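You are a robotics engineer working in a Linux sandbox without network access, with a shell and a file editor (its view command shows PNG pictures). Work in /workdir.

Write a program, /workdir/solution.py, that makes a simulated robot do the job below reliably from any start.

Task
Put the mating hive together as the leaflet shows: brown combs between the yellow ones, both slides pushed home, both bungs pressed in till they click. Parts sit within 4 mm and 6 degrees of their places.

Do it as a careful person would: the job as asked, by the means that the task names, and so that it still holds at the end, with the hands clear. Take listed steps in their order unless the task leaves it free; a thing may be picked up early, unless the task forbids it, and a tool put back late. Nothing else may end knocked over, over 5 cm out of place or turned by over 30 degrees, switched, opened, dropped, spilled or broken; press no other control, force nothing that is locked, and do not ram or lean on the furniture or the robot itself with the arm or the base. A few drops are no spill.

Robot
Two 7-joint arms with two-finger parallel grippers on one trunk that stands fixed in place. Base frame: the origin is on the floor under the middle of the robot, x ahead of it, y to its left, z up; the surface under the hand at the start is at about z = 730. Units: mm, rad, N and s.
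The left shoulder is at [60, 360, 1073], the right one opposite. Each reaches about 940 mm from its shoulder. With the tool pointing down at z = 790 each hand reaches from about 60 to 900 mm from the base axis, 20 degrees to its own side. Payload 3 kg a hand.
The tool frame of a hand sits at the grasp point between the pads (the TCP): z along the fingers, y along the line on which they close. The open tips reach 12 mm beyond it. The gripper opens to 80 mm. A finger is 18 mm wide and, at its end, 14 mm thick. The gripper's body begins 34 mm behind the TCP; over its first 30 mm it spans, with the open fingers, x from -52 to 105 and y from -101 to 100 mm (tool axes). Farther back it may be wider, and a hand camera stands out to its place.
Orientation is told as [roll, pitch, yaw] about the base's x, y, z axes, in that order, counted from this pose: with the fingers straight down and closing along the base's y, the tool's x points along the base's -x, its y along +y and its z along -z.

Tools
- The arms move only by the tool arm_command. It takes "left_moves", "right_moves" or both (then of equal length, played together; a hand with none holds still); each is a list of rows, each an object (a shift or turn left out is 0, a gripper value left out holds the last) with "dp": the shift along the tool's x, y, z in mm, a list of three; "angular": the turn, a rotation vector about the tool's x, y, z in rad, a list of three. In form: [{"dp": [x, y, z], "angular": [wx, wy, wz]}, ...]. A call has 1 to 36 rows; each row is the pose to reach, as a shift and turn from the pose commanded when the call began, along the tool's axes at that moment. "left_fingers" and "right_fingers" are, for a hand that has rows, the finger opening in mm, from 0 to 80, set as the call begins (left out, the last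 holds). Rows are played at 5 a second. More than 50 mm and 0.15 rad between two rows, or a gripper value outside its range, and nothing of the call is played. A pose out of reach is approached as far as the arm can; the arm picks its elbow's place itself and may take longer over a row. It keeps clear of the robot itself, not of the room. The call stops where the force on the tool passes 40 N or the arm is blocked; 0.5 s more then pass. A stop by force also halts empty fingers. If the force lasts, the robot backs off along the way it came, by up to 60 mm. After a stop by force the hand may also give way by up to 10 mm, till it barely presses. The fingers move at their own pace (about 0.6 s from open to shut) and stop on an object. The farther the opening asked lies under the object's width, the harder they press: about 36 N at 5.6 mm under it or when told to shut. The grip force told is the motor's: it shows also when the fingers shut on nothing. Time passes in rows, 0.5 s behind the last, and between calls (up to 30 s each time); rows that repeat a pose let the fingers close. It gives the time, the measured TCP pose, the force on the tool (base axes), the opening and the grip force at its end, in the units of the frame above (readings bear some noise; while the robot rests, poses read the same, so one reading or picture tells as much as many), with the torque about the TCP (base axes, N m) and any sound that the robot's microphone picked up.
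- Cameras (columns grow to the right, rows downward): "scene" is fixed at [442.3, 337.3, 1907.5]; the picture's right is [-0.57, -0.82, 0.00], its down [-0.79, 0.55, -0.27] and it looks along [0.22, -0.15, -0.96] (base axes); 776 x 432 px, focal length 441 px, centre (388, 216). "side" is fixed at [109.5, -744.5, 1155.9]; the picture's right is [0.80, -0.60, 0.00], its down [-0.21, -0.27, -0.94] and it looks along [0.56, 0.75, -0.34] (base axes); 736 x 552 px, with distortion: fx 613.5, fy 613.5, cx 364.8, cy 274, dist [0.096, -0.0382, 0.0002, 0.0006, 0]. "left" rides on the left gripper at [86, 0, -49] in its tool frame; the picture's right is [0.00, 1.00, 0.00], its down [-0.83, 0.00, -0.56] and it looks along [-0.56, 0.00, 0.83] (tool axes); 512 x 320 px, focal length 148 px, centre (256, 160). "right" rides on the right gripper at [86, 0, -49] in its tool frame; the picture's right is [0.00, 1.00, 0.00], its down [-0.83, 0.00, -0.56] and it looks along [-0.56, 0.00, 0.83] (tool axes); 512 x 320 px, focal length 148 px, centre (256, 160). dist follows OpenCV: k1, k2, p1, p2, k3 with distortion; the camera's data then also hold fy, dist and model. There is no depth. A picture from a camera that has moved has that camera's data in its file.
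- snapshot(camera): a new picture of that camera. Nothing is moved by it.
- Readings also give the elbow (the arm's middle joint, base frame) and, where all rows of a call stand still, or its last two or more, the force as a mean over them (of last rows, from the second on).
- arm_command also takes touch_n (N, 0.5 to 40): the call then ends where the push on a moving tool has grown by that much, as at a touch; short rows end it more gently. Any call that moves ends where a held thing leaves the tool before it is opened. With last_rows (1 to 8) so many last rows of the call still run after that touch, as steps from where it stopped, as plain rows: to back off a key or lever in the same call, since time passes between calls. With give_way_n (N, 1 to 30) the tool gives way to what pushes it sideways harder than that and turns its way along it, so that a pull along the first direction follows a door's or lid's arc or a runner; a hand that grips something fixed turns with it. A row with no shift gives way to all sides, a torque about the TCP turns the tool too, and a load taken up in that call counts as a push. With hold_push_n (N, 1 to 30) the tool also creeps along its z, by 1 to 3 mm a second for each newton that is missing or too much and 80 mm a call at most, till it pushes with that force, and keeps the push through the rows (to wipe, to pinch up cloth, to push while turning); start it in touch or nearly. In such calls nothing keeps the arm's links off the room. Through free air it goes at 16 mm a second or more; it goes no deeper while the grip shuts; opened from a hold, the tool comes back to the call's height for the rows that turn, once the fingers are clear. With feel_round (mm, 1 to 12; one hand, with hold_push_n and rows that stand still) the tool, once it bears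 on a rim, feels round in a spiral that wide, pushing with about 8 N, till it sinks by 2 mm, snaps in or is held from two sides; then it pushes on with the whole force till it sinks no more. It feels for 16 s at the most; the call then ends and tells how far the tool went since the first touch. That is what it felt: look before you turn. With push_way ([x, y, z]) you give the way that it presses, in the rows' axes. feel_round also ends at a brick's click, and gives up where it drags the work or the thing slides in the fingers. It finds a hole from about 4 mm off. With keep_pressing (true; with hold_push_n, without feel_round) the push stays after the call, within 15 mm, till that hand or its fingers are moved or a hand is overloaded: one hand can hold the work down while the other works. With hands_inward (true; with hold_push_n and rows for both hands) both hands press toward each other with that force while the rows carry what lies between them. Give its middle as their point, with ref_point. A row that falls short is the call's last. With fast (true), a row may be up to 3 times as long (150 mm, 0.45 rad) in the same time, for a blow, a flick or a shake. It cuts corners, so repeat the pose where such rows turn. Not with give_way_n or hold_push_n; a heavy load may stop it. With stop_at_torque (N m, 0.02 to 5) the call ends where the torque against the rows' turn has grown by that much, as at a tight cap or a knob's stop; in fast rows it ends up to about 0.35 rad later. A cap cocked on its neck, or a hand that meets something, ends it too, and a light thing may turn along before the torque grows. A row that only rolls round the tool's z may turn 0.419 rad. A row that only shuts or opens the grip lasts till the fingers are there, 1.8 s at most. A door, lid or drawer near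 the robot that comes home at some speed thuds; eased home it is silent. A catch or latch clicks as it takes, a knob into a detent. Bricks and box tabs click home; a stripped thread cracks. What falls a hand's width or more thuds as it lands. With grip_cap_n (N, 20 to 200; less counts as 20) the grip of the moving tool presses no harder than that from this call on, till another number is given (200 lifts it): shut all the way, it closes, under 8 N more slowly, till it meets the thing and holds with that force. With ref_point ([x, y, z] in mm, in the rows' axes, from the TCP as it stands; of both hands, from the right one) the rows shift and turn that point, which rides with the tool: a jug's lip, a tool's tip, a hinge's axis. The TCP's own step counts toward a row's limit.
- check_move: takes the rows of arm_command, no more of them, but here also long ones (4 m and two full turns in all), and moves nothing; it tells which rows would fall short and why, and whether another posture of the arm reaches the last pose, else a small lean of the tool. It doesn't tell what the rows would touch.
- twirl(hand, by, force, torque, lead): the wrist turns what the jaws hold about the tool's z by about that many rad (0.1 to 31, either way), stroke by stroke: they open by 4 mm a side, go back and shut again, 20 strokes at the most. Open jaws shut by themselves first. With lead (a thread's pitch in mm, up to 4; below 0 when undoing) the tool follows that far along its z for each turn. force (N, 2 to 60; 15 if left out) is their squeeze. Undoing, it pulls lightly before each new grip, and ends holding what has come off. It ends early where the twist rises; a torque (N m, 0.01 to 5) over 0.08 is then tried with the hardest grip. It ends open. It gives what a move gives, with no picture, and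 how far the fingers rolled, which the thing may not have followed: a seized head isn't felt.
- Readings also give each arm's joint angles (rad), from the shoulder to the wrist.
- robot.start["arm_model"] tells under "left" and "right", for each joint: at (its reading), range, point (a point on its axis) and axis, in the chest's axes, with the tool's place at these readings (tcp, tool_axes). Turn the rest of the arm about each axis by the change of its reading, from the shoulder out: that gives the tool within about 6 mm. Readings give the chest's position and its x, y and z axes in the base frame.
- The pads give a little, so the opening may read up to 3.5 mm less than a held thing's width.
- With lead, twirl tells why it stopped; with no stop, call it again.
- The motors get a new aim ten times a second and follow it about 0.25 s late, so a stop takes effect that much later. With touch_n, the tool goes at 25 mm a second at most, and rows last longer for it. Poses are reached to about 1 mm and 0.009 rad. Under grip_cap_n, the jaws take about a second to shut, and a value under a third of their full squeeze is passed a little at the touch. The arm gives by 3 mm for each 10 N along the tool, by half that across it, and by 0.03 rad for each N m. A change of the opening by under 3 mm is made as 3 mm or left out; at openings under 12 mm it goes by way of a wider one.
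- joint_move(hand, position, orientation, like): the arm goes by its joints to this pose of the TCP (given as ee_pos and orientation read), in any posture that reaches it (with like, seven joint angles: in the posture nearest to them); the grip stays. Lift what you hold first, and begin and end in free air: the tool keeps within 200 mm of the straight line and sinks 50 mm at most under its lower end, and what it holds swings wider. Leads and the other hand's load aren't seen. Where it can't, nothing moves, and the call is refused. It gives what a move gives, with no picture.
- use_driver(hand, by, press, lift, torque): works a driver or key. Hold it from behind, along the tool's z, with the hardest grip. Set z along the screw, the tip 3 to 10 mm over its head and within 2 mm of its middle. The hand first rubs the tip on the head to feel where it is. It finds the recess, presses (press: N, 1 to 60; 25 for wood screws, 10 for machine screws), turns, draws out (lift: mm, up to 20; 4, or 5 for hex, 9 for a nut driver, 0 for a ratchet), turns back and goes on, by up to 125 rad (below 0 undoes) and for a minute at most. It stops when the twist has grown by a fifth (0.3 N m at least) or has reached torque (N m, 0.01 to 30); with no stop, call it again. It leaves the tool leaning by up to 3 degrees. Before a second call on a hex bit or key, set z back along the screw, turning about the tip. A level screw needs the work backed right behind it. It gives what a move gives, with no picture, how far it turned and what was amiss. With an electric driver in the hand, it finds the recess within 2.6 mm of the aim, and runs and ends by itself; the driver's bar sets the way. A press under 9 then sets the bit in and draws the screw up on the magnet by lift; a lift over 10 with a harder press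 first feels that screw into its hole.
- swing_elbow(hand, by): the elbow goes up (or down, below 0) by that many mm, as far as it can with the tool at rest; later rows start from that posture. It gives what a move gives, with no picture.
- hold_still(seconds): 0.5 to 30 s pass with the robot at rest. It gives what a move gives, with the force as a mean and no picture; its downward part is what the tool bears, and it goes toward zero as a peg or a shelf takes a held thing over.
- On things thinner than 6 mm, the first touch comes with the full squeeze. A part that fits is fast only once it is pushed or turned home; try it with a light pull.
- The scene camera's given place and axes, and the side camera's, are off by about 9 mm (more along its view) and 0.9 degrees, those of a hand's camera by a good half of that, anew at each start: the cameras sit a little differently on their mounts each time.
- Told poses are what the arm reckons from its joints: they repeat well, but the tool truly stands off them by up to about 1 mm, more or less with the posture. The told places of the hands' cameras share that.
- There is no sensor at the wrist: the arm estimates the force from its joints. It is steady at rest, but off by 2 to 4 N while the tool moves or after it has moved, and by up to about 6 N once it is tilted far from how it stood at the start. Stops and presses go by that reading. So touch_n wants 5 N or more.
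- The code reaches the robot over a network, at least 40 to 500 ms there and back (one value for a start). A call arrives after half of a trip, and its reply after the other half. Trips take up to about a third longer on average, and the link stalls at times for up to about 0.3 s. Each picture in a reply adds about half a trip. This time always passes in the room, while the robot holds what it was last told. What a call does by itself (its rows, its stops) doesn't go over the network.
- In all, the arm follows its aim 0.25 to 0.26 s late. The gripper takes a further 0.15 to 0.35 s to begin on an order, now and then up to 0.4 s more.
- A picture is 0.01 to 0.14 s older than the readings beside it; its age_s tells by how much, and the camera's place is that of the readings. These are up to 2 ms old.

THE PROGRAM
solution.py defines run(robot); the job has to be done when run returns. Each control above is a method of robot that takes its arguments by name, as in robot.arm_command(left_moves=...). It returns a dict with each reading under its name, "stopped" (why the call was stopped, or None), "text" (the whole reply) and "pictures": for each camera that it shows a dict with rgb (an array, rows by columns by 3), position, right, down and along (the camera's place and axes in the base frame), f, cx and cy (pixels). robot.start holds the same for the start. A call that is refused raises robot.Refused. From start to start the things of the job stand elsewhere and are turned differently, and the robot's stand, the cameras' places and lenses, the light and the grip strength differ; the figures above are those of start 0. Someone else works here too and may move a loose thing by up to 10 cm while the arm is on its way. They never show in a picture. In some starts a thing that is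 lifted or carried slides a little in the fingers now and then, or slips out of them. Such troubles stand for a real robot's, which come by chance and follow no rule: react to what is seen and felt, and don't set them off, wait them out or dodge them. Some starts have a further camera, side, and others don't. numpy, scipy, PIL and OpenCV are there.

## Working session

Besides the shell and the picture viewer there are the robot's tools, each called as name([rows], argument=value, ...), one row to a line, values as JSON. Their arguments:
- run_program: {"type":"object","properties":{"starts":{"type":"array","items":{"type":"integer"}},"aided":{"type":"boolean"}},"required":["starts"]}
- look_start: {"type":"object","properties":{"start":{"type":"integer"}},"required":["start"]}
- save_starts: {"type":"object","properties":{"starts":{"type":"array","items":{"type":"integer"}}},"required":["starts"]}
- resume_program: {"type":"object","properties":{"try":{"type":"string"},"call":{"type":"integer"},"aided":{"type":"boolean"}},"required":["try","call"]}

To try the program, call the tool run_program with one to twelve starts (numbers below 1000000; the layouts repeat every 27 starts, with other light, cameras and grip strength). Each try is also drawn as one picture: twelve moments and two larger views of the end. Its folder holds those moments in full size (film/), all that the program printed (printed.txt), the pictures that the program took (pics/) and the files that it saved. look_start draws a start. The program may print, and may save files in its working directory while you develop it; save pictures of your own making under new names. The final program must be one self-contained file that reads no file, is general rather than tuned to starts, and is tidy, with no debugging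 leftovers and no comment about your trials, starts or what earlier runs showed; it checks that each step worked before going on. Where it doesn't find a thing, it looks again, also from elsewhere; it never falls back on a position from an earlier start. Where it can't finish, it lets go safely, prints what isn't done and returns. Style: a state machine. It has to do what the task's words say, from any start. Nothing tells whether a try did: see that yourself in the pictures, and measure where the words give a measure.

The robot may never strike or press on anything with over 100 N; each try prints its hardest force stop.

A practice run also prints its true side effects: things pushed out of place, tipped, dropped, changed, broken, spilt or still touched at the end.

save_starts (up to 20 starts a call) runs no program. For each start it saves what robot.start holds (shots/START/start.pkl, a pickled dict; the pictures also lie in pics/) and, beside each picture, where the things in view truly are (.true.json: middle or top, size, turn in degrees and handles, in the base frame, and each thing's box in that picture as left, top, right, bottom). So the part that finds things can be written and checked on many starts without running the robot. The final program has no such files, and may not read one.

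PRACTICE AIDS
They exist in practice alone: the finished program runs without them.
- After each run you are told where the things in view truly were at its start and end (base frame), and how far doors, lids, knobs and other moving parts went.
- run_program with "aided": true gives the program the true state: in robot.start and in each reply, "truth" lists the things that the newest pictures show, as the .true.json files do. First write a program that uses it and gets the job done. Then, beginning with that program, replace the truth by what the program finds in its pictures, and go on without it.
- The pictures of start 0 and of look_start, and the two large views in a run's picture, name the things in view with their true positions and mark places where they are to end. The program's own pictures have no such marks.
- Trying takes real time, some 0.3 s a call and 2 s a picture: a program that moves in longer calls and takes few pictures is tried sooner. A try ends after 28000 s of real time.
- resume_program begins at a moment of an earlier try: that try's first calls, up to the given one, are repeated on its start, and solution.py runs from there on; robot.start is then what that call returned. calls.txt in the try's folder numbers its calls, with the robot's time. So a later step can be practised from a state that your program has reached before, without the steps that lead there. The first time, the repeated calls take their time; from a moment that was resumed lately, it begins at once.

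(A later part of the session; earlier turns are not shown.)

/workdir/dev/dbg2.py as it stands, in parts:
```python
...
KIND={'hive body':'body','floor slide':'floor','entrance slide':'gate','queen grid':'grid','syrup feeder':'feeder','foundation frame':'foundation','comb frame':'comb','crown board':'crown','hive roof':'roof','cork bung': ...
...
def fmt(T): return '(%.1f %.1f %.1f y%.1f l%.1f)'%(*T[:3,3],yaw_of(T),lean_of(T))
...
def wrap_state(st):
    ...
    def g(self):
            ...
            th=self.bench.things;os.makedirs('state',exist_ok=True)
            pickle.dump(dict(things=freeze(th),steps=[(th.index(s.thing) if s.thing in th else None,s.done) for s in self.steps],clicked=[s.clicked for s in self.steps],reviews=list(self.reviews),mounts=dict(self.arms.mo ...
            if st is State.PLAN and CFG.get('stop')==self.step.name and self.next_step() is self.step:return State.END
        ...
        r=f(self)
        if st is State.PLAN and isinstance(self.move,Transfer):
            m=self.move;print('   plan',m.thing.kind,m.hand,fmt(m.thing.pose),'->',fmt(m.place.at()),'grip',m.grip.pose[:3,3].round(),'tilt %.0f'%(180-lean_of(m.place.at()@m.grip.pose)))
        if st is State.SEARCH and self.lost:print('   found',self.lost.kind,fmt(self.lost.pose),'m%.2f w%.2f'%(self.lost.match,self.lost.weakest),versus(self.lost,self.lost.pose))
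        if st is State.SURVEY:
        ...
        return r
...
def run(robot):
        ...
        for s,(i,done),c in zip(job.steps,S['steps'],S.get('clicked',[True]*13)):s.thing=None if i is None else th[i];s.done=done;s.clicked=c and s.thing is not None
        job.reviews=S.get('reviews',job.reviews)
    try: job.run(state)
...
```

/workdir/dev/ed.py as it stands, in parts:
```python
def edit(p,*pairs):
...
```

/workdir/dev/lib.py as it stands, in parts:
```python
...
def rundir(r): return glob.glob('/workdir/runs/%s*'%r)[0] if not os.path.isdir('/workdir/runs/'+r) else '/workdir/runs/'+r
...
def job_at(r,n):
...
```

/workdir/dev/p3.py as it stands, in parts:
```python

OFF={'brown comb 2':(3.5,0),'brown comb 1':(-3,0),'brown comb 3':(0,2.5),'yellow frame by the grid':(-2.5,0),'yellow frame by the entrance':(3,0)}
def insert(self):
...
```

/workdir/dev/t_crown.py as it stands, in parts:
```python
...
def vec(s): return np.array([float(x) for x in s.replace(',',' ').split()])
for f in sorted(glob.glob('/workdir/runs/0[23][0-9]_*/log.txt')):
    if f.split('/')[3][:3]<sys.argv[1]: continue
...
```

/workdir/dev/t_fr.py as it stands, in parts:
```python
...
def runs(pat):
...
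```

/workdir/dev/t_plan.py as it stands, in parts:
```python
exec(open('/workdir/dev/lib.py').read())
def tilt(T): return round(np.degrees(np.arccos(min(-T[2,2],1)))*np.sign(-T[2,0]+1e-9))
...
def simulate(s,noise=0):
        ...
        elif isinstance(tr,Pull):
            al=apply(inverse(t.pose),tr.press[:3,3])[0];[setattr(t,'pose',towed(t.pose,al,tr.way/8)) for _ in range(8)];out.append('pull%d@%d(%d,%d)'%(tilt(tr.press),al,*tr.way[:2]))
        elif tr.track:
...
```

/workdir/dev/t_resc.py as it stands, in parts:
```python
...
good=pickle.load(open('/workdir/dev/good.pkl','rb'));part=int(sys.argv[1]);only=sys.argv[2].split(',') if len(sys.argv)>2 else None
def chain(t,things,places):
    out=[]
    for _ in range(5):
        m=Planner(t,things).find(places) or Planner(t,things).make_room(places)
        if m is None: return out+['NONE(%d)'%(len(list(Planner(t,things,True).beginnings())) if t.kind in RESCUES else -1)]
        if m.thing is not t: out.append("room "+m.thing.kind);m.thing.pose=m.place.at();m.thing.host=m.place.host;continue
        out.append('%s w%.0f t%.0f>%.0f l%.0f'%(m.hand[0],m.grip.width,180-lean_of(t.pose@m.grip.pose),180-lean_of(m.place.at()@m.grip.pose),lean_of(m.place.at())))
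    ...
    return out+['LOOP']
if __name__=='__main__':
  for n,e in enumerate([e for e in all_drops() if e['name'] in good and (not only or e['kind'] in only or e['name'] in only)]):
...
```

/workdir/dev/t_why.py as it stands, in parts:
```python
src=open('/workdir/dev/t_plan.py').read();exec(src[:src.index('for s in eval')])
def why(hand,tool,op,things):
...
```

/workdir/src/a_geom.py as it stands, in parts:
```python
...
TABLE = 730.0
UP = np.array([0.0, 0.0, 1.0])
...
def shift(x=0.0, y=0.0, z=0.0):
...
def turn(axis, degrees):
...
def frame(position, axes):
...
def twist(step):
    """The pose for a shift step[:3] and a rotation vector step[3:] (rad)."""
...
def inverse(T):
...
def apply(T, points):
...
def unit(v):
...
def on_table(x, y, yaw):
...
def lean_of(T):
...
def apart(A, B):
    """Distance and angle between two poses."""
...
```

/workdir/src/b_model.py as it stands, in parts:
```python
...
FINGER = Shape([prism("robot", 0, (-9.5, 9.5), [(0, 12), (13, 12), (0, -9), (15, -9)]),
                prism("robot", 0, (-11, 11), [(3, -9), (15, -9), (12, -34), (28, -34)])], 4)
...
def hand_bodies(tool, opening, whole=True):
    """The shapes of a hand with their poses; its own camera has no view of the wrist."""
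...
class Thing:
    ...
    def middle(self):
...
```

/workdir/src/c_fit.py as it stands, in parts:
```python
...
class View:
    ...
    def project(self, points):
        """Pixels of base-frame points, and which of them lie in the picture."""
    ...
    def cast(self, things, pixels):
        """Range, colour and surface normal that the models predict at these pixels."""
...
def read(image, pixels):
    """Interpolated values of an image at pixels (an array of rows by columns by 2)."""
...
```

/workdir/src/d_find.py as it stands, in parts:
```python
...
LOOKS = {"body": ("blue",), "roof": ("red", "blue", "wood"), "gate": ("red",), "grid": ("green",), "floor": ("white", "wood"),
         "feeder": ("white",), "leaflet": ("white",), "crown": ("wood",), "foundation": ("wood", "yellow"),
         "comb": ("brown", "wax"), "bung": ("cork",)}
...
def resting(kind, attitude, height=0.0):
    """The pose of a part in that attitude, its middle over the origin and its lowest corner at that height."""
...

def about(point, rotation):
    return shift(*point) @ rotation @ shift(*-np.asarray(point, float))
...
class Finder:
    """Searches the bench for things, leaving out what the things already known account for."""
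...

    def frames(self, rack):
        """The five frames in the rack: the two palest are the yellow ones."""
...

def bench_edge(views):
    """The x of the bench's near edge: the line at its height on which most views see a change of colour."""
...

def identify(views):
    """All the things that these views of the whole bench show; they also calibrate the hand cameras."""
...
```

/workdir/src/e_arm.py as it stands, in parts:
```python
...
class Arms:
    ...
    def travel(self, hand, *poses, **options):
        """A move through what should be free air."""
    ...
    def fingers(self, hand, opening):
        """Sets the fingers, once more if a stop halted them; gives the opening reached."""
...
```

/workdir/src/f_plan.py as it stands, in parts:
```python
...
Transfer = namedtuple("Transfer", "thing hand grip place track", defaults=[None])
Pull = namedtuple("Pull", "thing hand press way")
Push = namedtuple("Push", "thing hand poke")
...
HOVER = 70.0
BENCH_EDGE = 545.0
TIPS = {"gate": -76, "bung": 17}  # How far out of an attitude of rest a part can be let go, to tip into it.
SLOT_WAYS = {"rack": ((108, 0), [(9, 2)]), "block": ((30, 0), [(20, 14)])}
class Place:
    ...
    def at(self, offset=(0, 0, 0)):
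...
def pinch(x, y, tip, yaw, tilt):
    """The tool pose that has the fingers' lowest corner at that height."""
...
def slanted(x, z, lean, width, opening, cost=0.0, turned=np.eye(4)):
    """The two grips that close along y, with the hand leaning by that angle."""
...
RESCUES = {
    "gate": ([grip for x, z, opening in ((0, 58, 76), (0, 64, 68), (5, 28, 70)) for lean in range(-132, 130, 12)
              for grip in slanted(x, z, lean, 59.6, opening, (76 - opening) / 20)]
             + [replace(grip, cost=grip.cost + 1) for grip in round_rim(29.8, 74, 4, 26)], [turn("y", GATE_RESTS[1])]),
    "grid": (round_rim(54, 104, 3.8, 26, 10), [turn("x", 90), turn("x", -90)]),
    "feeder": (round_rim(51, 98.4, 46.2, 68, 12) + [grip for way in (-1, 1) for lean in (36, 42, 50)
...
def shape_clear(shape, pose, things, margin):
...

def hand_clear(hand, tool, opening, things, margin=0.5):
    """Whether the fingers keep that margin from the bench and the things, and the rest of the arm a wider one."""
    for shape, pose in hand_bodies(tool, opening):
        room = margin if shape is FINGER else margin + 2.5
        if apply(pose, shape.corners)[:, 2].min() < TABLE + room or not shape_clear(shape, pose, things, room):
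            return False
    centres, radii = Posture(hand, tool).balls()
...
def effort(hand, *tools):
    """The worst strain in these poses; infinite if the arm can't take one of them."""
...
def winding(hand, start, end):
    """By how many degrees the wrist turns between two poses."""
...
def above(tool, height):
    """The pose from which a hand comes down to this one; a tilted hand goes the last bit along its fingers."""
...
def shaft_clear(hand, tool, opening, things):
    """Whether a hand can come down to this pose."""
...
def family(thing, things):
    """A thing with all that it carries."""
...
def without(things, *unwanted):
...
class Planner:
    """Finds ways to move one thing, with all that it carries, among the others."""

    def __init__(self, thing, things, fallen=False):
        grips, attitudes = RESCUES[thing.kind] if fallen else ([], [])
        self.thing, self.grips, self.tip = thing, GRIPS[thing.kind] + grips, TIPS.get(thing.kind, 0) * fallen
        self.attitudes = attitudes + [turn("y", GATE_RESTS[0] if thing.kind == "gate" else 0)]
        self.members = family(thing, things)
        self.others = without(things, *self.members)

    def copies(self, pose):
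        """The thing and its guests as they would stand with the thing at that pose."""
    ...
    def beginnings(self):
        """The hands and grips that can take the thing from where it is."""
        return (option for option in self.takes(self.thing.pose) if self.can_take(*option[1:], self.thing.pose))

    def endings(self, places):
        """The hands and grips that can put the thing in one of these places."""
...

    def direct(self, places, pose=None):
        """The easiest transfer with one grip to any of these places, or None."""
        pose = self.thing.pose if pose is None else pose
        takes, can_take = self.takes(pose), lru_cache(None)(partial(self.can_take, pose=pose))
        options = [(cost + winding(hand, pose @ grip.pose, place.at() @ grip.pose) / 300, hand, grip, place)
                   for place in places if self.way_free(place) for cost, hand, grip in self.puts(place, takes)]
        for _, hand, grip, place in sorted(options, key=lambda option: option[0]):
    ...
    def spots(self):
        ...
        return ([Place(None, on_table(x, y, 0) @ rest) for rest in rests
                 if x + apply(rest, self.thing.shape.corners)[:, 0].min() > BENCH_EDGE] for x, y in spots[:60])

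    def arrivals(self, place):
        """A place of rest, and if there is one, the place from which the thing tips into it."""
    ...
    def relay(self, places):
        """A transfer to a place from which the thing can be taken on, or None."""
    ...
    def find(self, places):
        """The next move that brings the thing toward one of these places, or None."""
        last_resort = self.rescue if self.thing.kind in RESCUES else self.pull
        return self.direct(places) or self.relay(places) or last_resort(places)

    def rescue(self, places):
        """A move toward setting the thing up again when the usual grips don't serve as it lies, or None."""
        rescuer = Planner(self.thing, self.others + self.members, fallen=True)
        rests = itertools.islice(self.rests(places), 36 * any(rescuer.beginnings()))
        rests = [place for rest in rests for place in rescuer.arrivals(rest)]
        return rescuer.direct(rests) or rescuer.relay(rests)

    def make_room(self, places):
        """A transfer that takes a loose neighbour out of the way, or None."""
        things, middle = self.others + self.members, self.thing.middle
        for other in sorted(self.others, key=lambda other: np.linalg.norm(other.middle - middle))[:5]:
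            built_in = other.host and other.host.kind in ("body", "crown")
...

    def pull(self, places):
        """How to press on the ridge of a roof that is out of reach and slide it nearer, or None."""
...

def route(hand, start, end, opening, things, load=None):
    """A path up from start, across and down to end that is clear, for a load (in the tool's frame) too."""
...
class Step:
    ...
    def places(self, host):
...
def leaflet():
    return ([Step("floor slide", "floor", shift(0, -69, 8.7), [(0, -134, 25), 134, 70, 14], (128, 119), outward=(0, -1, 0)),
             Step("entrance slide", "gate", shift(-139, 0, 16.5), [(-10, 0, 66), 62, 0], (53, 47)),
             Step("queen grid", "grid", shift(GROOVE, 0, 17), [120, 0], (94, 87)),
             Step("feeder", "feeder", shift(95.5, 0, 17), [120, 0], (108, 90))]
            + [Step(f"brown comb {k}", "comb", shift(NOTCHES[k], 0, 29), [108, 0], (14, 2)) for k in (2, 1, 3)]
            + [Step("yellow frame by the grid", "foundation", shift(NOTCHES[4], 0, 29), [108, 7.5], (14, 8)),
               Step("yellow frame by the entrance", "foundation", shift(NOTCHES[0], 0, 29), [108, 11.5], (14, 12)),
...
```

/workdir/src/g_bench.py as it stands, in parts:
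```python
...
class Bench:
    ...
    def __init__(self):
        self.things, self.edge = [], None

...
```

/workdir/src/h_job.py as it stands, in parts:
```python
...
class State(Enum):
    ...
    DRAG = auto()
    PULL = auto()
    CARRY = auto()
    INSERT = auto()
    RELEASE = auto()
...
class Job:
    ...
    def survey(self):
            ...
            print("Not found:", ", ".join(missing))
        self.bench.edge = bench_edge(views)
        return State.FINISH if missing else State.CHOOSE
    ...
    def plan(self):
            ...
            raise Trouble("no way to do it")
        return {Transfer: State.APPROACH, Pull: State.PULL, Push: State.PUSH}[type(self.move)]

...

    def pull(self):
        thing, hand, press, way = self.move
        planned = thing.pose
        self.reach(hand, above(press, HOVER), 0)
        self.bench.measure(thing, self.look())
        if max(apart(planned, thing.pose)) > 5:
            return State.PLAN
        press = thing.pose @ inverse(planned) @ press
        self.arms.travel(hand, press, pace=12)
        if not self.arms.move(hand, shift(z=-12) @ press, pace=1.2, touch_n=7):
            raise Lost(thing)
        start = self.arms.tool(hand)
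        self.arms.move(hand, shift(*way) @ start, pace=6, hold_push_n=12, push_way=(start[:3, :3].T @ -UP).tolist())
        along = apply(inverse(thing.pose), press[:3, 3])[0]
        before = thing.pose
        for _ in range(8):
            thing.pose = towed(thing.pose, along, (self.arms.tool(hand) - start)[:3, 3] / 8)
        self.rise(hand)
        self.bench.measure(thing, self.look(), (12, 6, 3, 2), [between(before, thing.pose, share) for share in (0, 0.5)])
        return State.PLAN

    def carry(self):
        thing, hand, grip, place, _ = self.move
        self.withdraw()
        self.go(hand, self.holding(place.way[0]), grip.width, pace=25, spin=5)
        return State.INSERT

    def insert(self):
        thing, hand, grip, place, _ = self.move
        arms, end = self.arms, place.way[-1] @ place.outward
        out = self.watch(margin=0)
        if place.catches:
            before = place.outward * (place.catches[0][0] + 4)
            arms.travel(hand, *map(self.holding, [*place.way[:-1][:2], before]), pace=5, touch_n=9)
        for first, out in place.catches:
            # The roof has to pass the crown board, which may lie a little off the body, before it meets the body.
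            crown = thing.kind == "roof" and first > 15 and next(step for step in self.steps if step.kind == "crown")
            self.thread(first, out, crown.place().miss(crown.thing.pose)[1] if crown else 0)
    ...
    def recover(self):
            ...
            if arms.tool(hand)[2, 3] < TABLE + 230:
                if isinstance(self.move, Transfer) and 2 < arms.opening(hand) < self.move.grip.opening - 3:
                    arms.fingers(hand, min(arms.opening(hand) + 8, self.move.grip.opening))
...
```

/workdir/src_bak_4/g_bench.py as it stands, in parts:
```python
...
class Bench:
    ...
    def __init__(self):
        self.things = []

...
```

View /workdir/v/a.png

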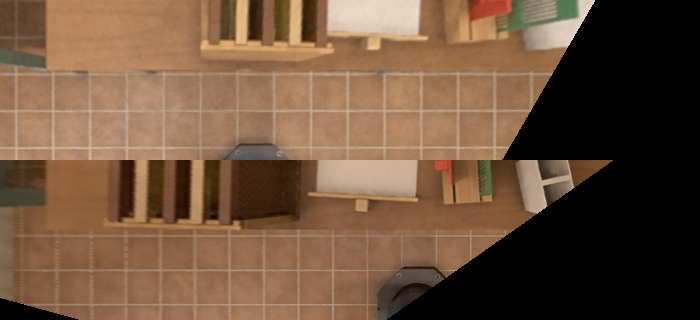

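```bash
cd /workdir && python - <<'E'
exec(open('dev/ed.py').read())
s=open('src/d_find.py').read()
a,b=s.index('def bench_edge'),s.index('def identify')
s=s[:a]+s[b:]
s=s.replace('''    def frames(self, rack):''','''    def edge(self):
        """The x of the bench's near edge: the line at its height on which most views see a change of colour."""
        x, changes = np.arange(380.0, 640.0), []
        points = np.stack(np.meshgrid(x, np.arange(-400, 401, 8), [TABLE], indexing="ij"), -1)[:, :, 0]
        for view, mask in zip(self.views, self.open):
            pixels, inside = view.project(points)
            logs, free = read(view.logs, pixels) * [1, 2.5, 1.5], inside * read(mask, pixels)
            change, weight = np.minimum(np.linalg.norm(logs[4:] - logs[:-4], axis=-1), 0.4), free[4:] * free[:-4]
            changes.append((change * weight).sum(1) / (weight.sum(1) + 10))
        return x[2 + np.median(changes, axis=0).argmax()]

    def frames(self, rack):''')
s=s.replace('''def about(point, rotation):''','''def laid_flat(thing, pose):
    """The pose of a thing at that pose once its most level face lies on the bench."""
    normal = pose[:3, :3] @ np.where(abs(pose[2, :3]) == abs(pose[2, :3]).max(), np.sign(pose[2, :3]), 0)
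    level = twist(np.r_[0, 0, 0, unit(np.cross(normal, UP)) * np.arccos(min(normal[2], 1))]) @ pose
    return on_table(*apply(pose, thing.shape.middle)[:2], 0) @ resting(thing.kind, frame([0, 0, 0], level[:3, :3]))


def about(point, rotation):''')
open('src/d_find.py','w').write(s)
edit('src/g_bench.py','self.things, self.edge = [], None','self.things = []')
edit('src/h_job.py','self.bench.edge = bench_edge(views)','Planner.edge = Finder(views, self.bench.things).edge()')

s=open('src/f_plan.py').read()
a,b=s.index('    def pull(self, places):'),s.index('def route(')
s=s[:a].rstrip()+'''


class Hooker(Planner):
    """Plans for a flat queen grid that sticks out over the bench's edge: a finger lifts that side, then the jaws shut."""

    ANGLE = 48

    def __init__(self, thing, things, flat, side):
        super().__init__(thing, things, True)
        half, rim = thing.shape.high[1] if side % 180 else thing.shape.middle[2], shift(*thing.shape.middle) @ turn("x", side)
        self.flat, self.pivot, self.outward = flat, apply(flat @ rim, [0, 0, -half]), (flat @ rim)[:3, 2]
        self.hooks = [grip for aside in (0, -22, 22) for lean in range(-45, 46, 15) for grip in slanted(
            0, 0, lean, 3.8, 50, (abs(lean) + abs(aside)) / 60, rim @ shift(0, aside, half - 6) @ turn("z", 90))]
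        self.pose, self.grips = self.raised(self.ANGLE), self.grips + self.hooks

    def raised(self, angle):
        return about(self.pivot, twist(np.r_[0, 0, 0, np.cross(self.outward, UP) * np.radians(angle)])) @ self.flat

    def track(self, grip):
        """The tool's way under the rim and up with it, as far as the closing jaws leave to do."""
        rim = [apply(self.raised(angle), grip.pose[:3, 3]) for angle in np.linspace(-9, self.ANGLE - 13, 8)]
        tools = [shift(*(point - rim[-1])) @ self.pose @ grip.pose for point in rim]
        return [tools[0] @ shift(z=-18)] + tools

    def can_take(self, hand, grip, pose):
        if pose is not self.pose or grip not in self.hooks:
            return pose is not self.pose and super().can_take(hand, grip, pose)
        track, things = self.track(grip), self.others + self.copies(self.flat)
        way_in = [above(track[0], height) for height in (110, HOVER, 40, 20, 2)] + track[:2]
        return (effort(hand, *way_in) < 1.2 and all(hand_clear(hand, tool, grip.opening, things, 2, self.edge) for tool in way_in)
                and all(hand_clear(hand, tool, grip.opening, self.others, 2, self.edge) for tool in track[2:]))

    def find(self, places, rests=()):
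        move = self.outward[0] < -0.5 and (self.direct(places) or self.direct(rests) or self.relay(rests))
        return move and Hook(*move[:4], self.track(move.grip))


def towed(thing, point, way):
    """The poses through which a thing slides when that point of it is moved along the way."""
    poses, count = [thing.pose], int(np.linalg.norm(way) / 18) + 1
    for k in range(count):
        pivot = point + way * k / count
        arm = (pivot - apply(poses[-1], thing.shape.middle)) * [1, 1, 0]
        angle = np.cross(arm, way / count)[2] / (arm @ arm + 0.6 * thing.shape.radius ** 2)
        poses.append(shift(*way / count) @ about(pivot, turn("z", np.degrees(angle))) @ poses[-1])
    return poses


class Slider(Planner):
    """Finds ways to press on a thing that can't be gripped where it lies, and to slide it to where it can."""

    def top(self, along):
        """The point on top of the thing, that far from its middle along its x."""
        sky = self.thing.middle + along * self.pose[:3, 0] + 300 * UP
        return sky - self.thing.shape.cast(apply(inverse(self.pose), sky), -self.pose[2:3, :3])[0][0] * UP

    def slide(self, point, way):
        """The thing's poses on that way, if it ends clear of the others and gets no nearer to those it is close to."""
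        poses = towed(self.thing, point, way)
        for other in self.others:
            gaps = partial(gap, self.thing.shape, other=other.shape, other_pose=other.pose, limit=12)
            least = gaps(poses[0]) - 1.5
            if gaps(poses[-1]) < 12 or any(gaps(pose) < least for pose in poses[1:-1]):
                return None
        return poses

    def press(self, point, way, poses):
        """The easiest way to go that way with shut fingertips on that point, or None."""
        presses = [pinch(*point + 10 * UP, yaw, tilt) for yaw in range(0, 360, 15) for tilt in (0, 12, -12, 24, -24, 36, -36, 45)]
        rated = [(effort(hand, press, shift(z=HOVER) @ press, shift(*way) @ press) + 1 + press[2, 2], hand, press)
                 for hand in HANDS for press in presses]
        for cost, hand, press in sorted(rated, key=lambda option: option[0])[:60]:
            tools = [shift(*way * share - 10 * UP) @ press for share in np.linspace(0, 1, len(poses))]
            if (cost < 1.5 and shaft_clear(hand, press, 0, self.others + self.members)
                    and all(hand_clear(hand, tool, 0, self.others) for tool in tools)):
                return Pull(self.thing, hand, point, press, way)
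        return None

    def ways(self):
        """Points to press on and ways to take them, the most promising first."""
        if self.thing.kind == "roof":
            ways = [(self.top(along), apply(turn("z", heading), [length, 0, 0]), length / 20 + abs(along) / 60)
                    for along in (0, -70, 70, -120, 120) for heading in range(105, 256, 25) for length in range(20, 161, 20)]
        else:
            point = self.top(0)
            rows = [self.edge + 24] * (self.thing.kind == "grid") + list(self.edge + np.arange(90, 240, 35))
            ways = [(point, np.r_[np.subtract((x, y), point[:2]), 0], np.hypot(2 * (x - rows[0]), y) / 60
                     + np.hypot(*np.subtract((x, y), point[:2])) / 40) for x in rows for y in range(-420, 421, 30)]
        return [way[:2] for way in sorted(ways, key=lambda way: way[2]) if np.isfinite(way[0][2]) and np.linalg.norm(way[1]) > 15]

    def serves(self, pose, places, rests):
        """Whether there is a way on from that pose, and from a little short of it."""
        if self.thing.kind not in RESCUES:
            return all(Planner(self.thing, self.things, pose=shift(x=x) @ pose).direct(places) for x in (0, 15))
        return all(self.recover(shift(x=x) @ pose, places, rests) for x in (0, 4))

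    def find(self, places, rests=()):
        """A slide that serves, else the one that brings the thing nearest to the robot, or None."""
        if self.thing.host or self.thing.middle[2] > TABLE + 60 or self.thing.kind == "bung" or not any(self.endings(places)):
            return None
        slides = []
        for point, way in self.ways():
            poses = self.slide(point, way)
            pull = poses and len(slides) < (200 if self.thing.kind == "roof" else 12) and self.press(point, way, poses)
            if pull and self.serves(laid_flat(self.thing, poses[-1]), places, rests):
                return pull
            slides += [(apply(poses[-1], self.thing.shape.middle)[0], pull)] if pull else []
        depth, pull = min(slides, key=lambda slide: slide[0], default=(np.inf, None))
        return pull if depth < self.thing.middle[0] - 25 else None


'''+s[b:]
open('src/f_plan.py','w').write(s)
edit('src/f_plan.py','''Pull = namedtuple("Pull", "thing hand press way")''','''Hook = namedtuple("Hook", Transfer._fields)
Pull = namedtuple("Pull", "thing hand point press way")''',
'BENCH_EDGE = 545.0\n','',
'''def hand_clear(hand, tool, opening, things, margin=0.5):
    """Whether the fingers keep that margin from the bench and the things, and the rest of the arm a wider one."""
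    for shape, pose in hand_bodies(tool, opening):
        room = margin if shape is FINGER else margin + 2.5
        if apply(pose, shape.corners)[:, 2].min() < TABLE + room or not shape_clear(shape, pose, things, room):
''','''def hand_clear(hand, tool, opening, things, margin=0.5, edge=None):
    """Whether the fingers keep that margin from the things and the bench (up to its edge), and the arm a wider one."""
    for shape, pose in hand_bodies(tool, opening):
        room = margin if shape is FINGER else margin + 2.5
        x, _, z = apply(pose, shape.shell if edge else shape.corners).T
        if ((z < TABLE + room) & (x > (edge or 0) - room - 3)).any() or not shape_clear(shape, pose, things, room):
''',
'''    def __init__(self, thing, things, fallen=False):
''','''    edge = None  # The x of the bench's near edge, as the survey has found it.

    def __init__(self, thing, things, fallen=False, pose=None):
''',
'''        self.members = family(thing, things)
''','''        self.pose, self.things, self.members = thing.pose if pose is None else pose, things, family(thing, things)
''',
'''        return (option for option in self.takes(self.thing.pose) if self.can_take(*option[1:], self.thing.pose))''',
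'''        return (option for option in self.takes(self.pose) if self.can_take(*option[1:], self.pose))''',
'''    def direct(self, places, pose=None):
        """The easiest transfer with one grip to any of these places, or None."""
        pose = self.thing.pose if pose is None else pose
        takes, can_take = self.takes(pose), lru_cache(None)(partial(self.can_take, pose=pose))
        options = [(cost + winding(hand, pose @ grip.pose, place.at() @ grip.pose) / 300, hand, grip, place)
''','''    def direct(self, places):
        """The easiest transfer with one grip to any of these places, or None."""
        takes, can_take = self.takes(self.pose), lru_cache(None)(partial(self.can_take, pose=self.pose))
        options = [(cost + winding(hand, self.pose @ grip.pose, place.at() @ grip.pose) / 300, hand, grip, place)
''',
'.min() > BENCH_EDGE]','.min() > self.edge + 30]',
'''        last_resort = self.rescue if self.thing.kind in RESCUES else self.pull
        return self.direct(places) or self.relay(places) or last_resort(places)

    def rescue(self, places):
        """A move toward setting the thing up again when the usual grips don't serve as it lies, or None."""
        rescuer = Planner(self.thing, self.others + self.members, fallen=True)
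        rests = itertools.islice(self.rests(places), 36 * any(rescuer.beginnings()))
        rests = [place for rest in rests for place in rescuer.arrivals(rest)]
        return rescuer.direct(rests) or rescuer.relay(rests)
''','''        return self.direct(places) or self.relay(places) or self.rescue(places)

    def rescue(self, places):
        """A move that sets the thing up again or slides it, when the usual grips don't serve as it lies, or None."""
        rests = []
        if self.thing.kind in RESCUES:
            rescuer = Planner(self.thing, self.things, True)
            rests = [place for rest in itertools.islice(self.rests(places), 36) for place in rescuer.arrivals(rest)]
        return rests and self.recover(self.pose, places, rests) or Slider(self.thing, self.things).find(places, rests)

    def recover(self, pose, places, rests):
        """A transfer by one of the further grips from that pose toward one of these rests, or None."""
        rescuer, flat = Planner(self.thing, self.things, True, pose), laid_flat(self.thing, pose)
        if self.thing.kind == "grid" and abs(flat[2, 0]) > 0.9 and max(apart(pose, flat)) < 7:
            sides = (0, 90, 180, 270) if apply(flat, self.thing.shape.middle)[0] < self.edge + 45 else ()
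            return next(filter(None, (Hooker(self.thing, self.things, flat, side).find(places, rests) for side in sides)), None)
        return rescuer.direct(rests) or rescuer.relay(rests)
''',
'''        things, middle = self.others + self.members, self.thing.middle
''','''        things, middle = self.things, self.thing.middle
''')
s=open('src/h_job.py').read()
a,b=s.index('    def pull(self):'),s.index('    def carry(self):')
s=s[:a]+'''    def pull(self):
        thing, hand, point, press, way = self.move
        arms, planned = self.arms, thing.pose
        self.reach(hand, above(press, HOVER), 0)
        self.bench.measure(thing, self.look())
        if max(apart(planned, thing.pose)) > 5:
            return State.PLAN
        moved = (thing.middle - apply(planned, thing.shape.middle)) * [1, 1, 0]
        arms.travel(hand, shift(*moved) @ press, pace=12)
        if not arms.move(hand, shift(*moved - 24 * UP) @ press, pace=1.2, touch_n=7):
            raise Lost(thing)
        start = arms.tool(hand)
        arms.move(hand, shift(*way - moved) @ start, pace=6, hold_push_n=12, push_way=(start[:3, :3].T @ -UP).tolist())
        poses = towed(thing, point + moved, (arms.tool(hand) - start)[:3, 3] * [1, 1, 0])
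        thing.pose, thing.rests = laid_flat(thing, poses[-1]), True
        self.rise(hand)
        self.bench.measure(thing, self.look(), (12, 6, 3, 2), [poses[0], laid_flat(thing, poses[len(poses) // 2])])
        return State.PLAN

    def hook(self):
        thing, hand, grip, place, track = self.move
        planned = thing.pose
        self.reach(hand, above(track[0], 110), grip.opening)
        self.bench.measure(thing, self.look())
        if max(apart(planned, thing.pose)) > 3:
            return State.PLAN
        self.arms.travel(hand, above(track[0], 25), pace=12)
        stopped = self.arms.move(hand, above(track[0], 2), *track, pace=4, touch_n=10)
        if stopped or not grip.width / 2 < self.arms.fingers(hand, 0) < grip.width + 4:
            self.arms.fingers(hand, grip.opening)
            self.arms.move(hand, *track[:0 if stopped else None][::-1], track[0], pace=4)
            raise Lost(thing)
        self.origin = place
        self.bench.hand_over(thing, inverse(grip.pose), hand)
        return State.CARRY

'''+s[b:]
open('src/h_job.py','w').write(s)
edit('src/h_job.py','    PULL = auto()\n','    PULL = auto()\n    HOOK = auto()\n',
'Pull: State.PULL,','Pull: State.PULL, Hook: State.HOOK,',
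'isinstance(self.move, Transfer) and','isinstance(self.move, (Transfer, Hook)) and')
E
cat >> dev/lib.py <<'E'
Planner.edge=511.
E
sed -i "s/reviews=list(self.reviews),/reviews=list(self.reviews),edge=Planner.edge,/; s/        job.reviews=S.get('reviews',job.reviews)/        job.reviews=S.get('reviews',job.reviews);Planner.edge=S.get('edge',511.)/" dev/dbg2.py
python - <<'E'
exec(open('/workdir/dev/ed.py').read())
edit('/workdir/dev/t_plan.py',"al=apply(inverse(t.pose),tr.press[:3,3])[0];[setattr(t,'pose',towed(t.pose,al,tr.way/8)) for _ in range(8)];","al=apply(inverse(t.pose),tr.point)[0];t.pose=towed(t,tr.point,tr.way)[-1];")
edit('/workdir/dev/t_resc.py',"        if m.thing is not t:","        if isinstance(m,Pull):\n            t.pose=laid_flat(t,towed(t,m.point,m.way)[-1]);out.append('pull %s t%.0f%s'%(m.hand[0],180-lean_of(m.press),t.middle[:2]));continue\n        if isinstance(m,Hook):out.append('HOOK')\n        if m.thing is not t:","range(5)","range(7)")
edit('/workdir/dev/dbg2.py',"        if st is State.SEARCH and","        if st is State.PLAN and isinstance(self.move,Pull):m=self.move;print('   plan pull',m.thing.kind,m.hand,fmt(m.thing.pose),m.point.round(),m.way.round(),'tilt %.0f'%(180-lean_of(m.press)))\n        if st is State.SEARCH and","isinstance(self.move,Transfer)","isinstance(self.move,(Transfer,Hook))")
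E
cat > dev/t_flat.py <<'E'
# offline: fallen flat things at random places. python dev/t_flat.py KIND PART N
_a=sys.argv[:] if 'sys' in dir() else __import__('sys').argv[:]
exec(open('/workdir/dev/lib.py').read())
np.set_printoptions(precision=0,suppress=True,linewidth=200)
s=open('/workdir/dev/t_resc.py').read();exec(s[s.index('def chain'):s.index('if __name__')])
import re
kind,part,N=_a[1],int(_a[2]),int(_a[3]);runs=[d.split('/')[-1] for d in sorted(glob.glob('/workdir/runs/037*'))]
for n in range(part,N,2):
    rg=np.random.default_rng(n);r=runs[n%len(runs)];name={'grid':'queen grid','feeder':'feeder','comb':'brown comb 1','gate':'entrance slide','foundation':'yellow frame by the grid'}[kind]
    c=[int(x) for x in re.findall(r'APPROACH \[%s\] #(\d+)'%name,open(rundir(r)+'/log.txt').read())][-1]
    J=job_at(r,c);things=J.bench.things;t=[u for u in things if u.kind==kind and not (u.host and u.host.kind=='body')][0];home=t.middle;t.host=None;t.rests=False
    body=J.bench.all('body')[0]
    while True:
        p=home+(body.middle-home)*rg.uniform(0,.5)+rg.normal(size=3)*65
        t.pose=on_table(p[0],p[1],rg.uniform(0,360))@resting(kind,turn('y',rg.choice([90,-90])))
        if p[0]>550 and shape_clear(t.shape,t.pose,without(things,t),1) and (abs(apply(inverse(body.pose),t.middle)[:2])>(136,69)).any():break
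    t0=time.time();m=t.middle;c=chain(t,things,J.step.places(body))
    print(n,r[9:],kind,m[:2],'%.0fs'%(time.time()-t0),' | '.join(c),flush=True)
E
cat > dev/tf <<'E'
#!/bin/bash
cd /workdir; export OMP_NUM_THREADS=1; (timeout 560 python dev/t_flat.py $1 0 $2 >/tmp/h0 2>&1 & timeout 560 python dev/t_flat.py $1 1 $2 >/tmp/h1 2>&1; wait); sort -n /tmp/h0 /tmp/h1
E
chmod +x dev/tf; time dev/tf grid 16
```

```text
                                ~~~~~^^^^^^^^^^^^^^^^^^^^^^^^^^^^^^
                                ~~~~~^^^^^^^^^^^^^^^^^^^^^^^^^^^^^^
    t0=time.time();m=t.middle;c=chain(t,things,J.step.places(body))
    t0=time.time();m=t.middle;c=chain(t,things,J.step.places(body))
  File "/workdir/dev/t_flat.py", line 17, in <module>
  File "/workdir/dev/t_flat.py", line 17, in <module>
  File "<string>", line 7, in chain
  File "<string>", line 7, in chain
AttributeError: 'Pull' object has no attribute 'grip'
AttributeError: 'Pull' object has no attribute 'grip'
Traceback (most recent call last):
Traceback (most recent call last):Traceback (most recent call last):
  File "<stdin>", line 2, in <module>
  File "<string>", line 2, in edit
FileNotFoundError: [Errno 2] No such file or directory: '/workdir//workdir/dev/t_plan.py'

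real	0m15.333s
user	0m23.117s
sys	0m0.190s
```

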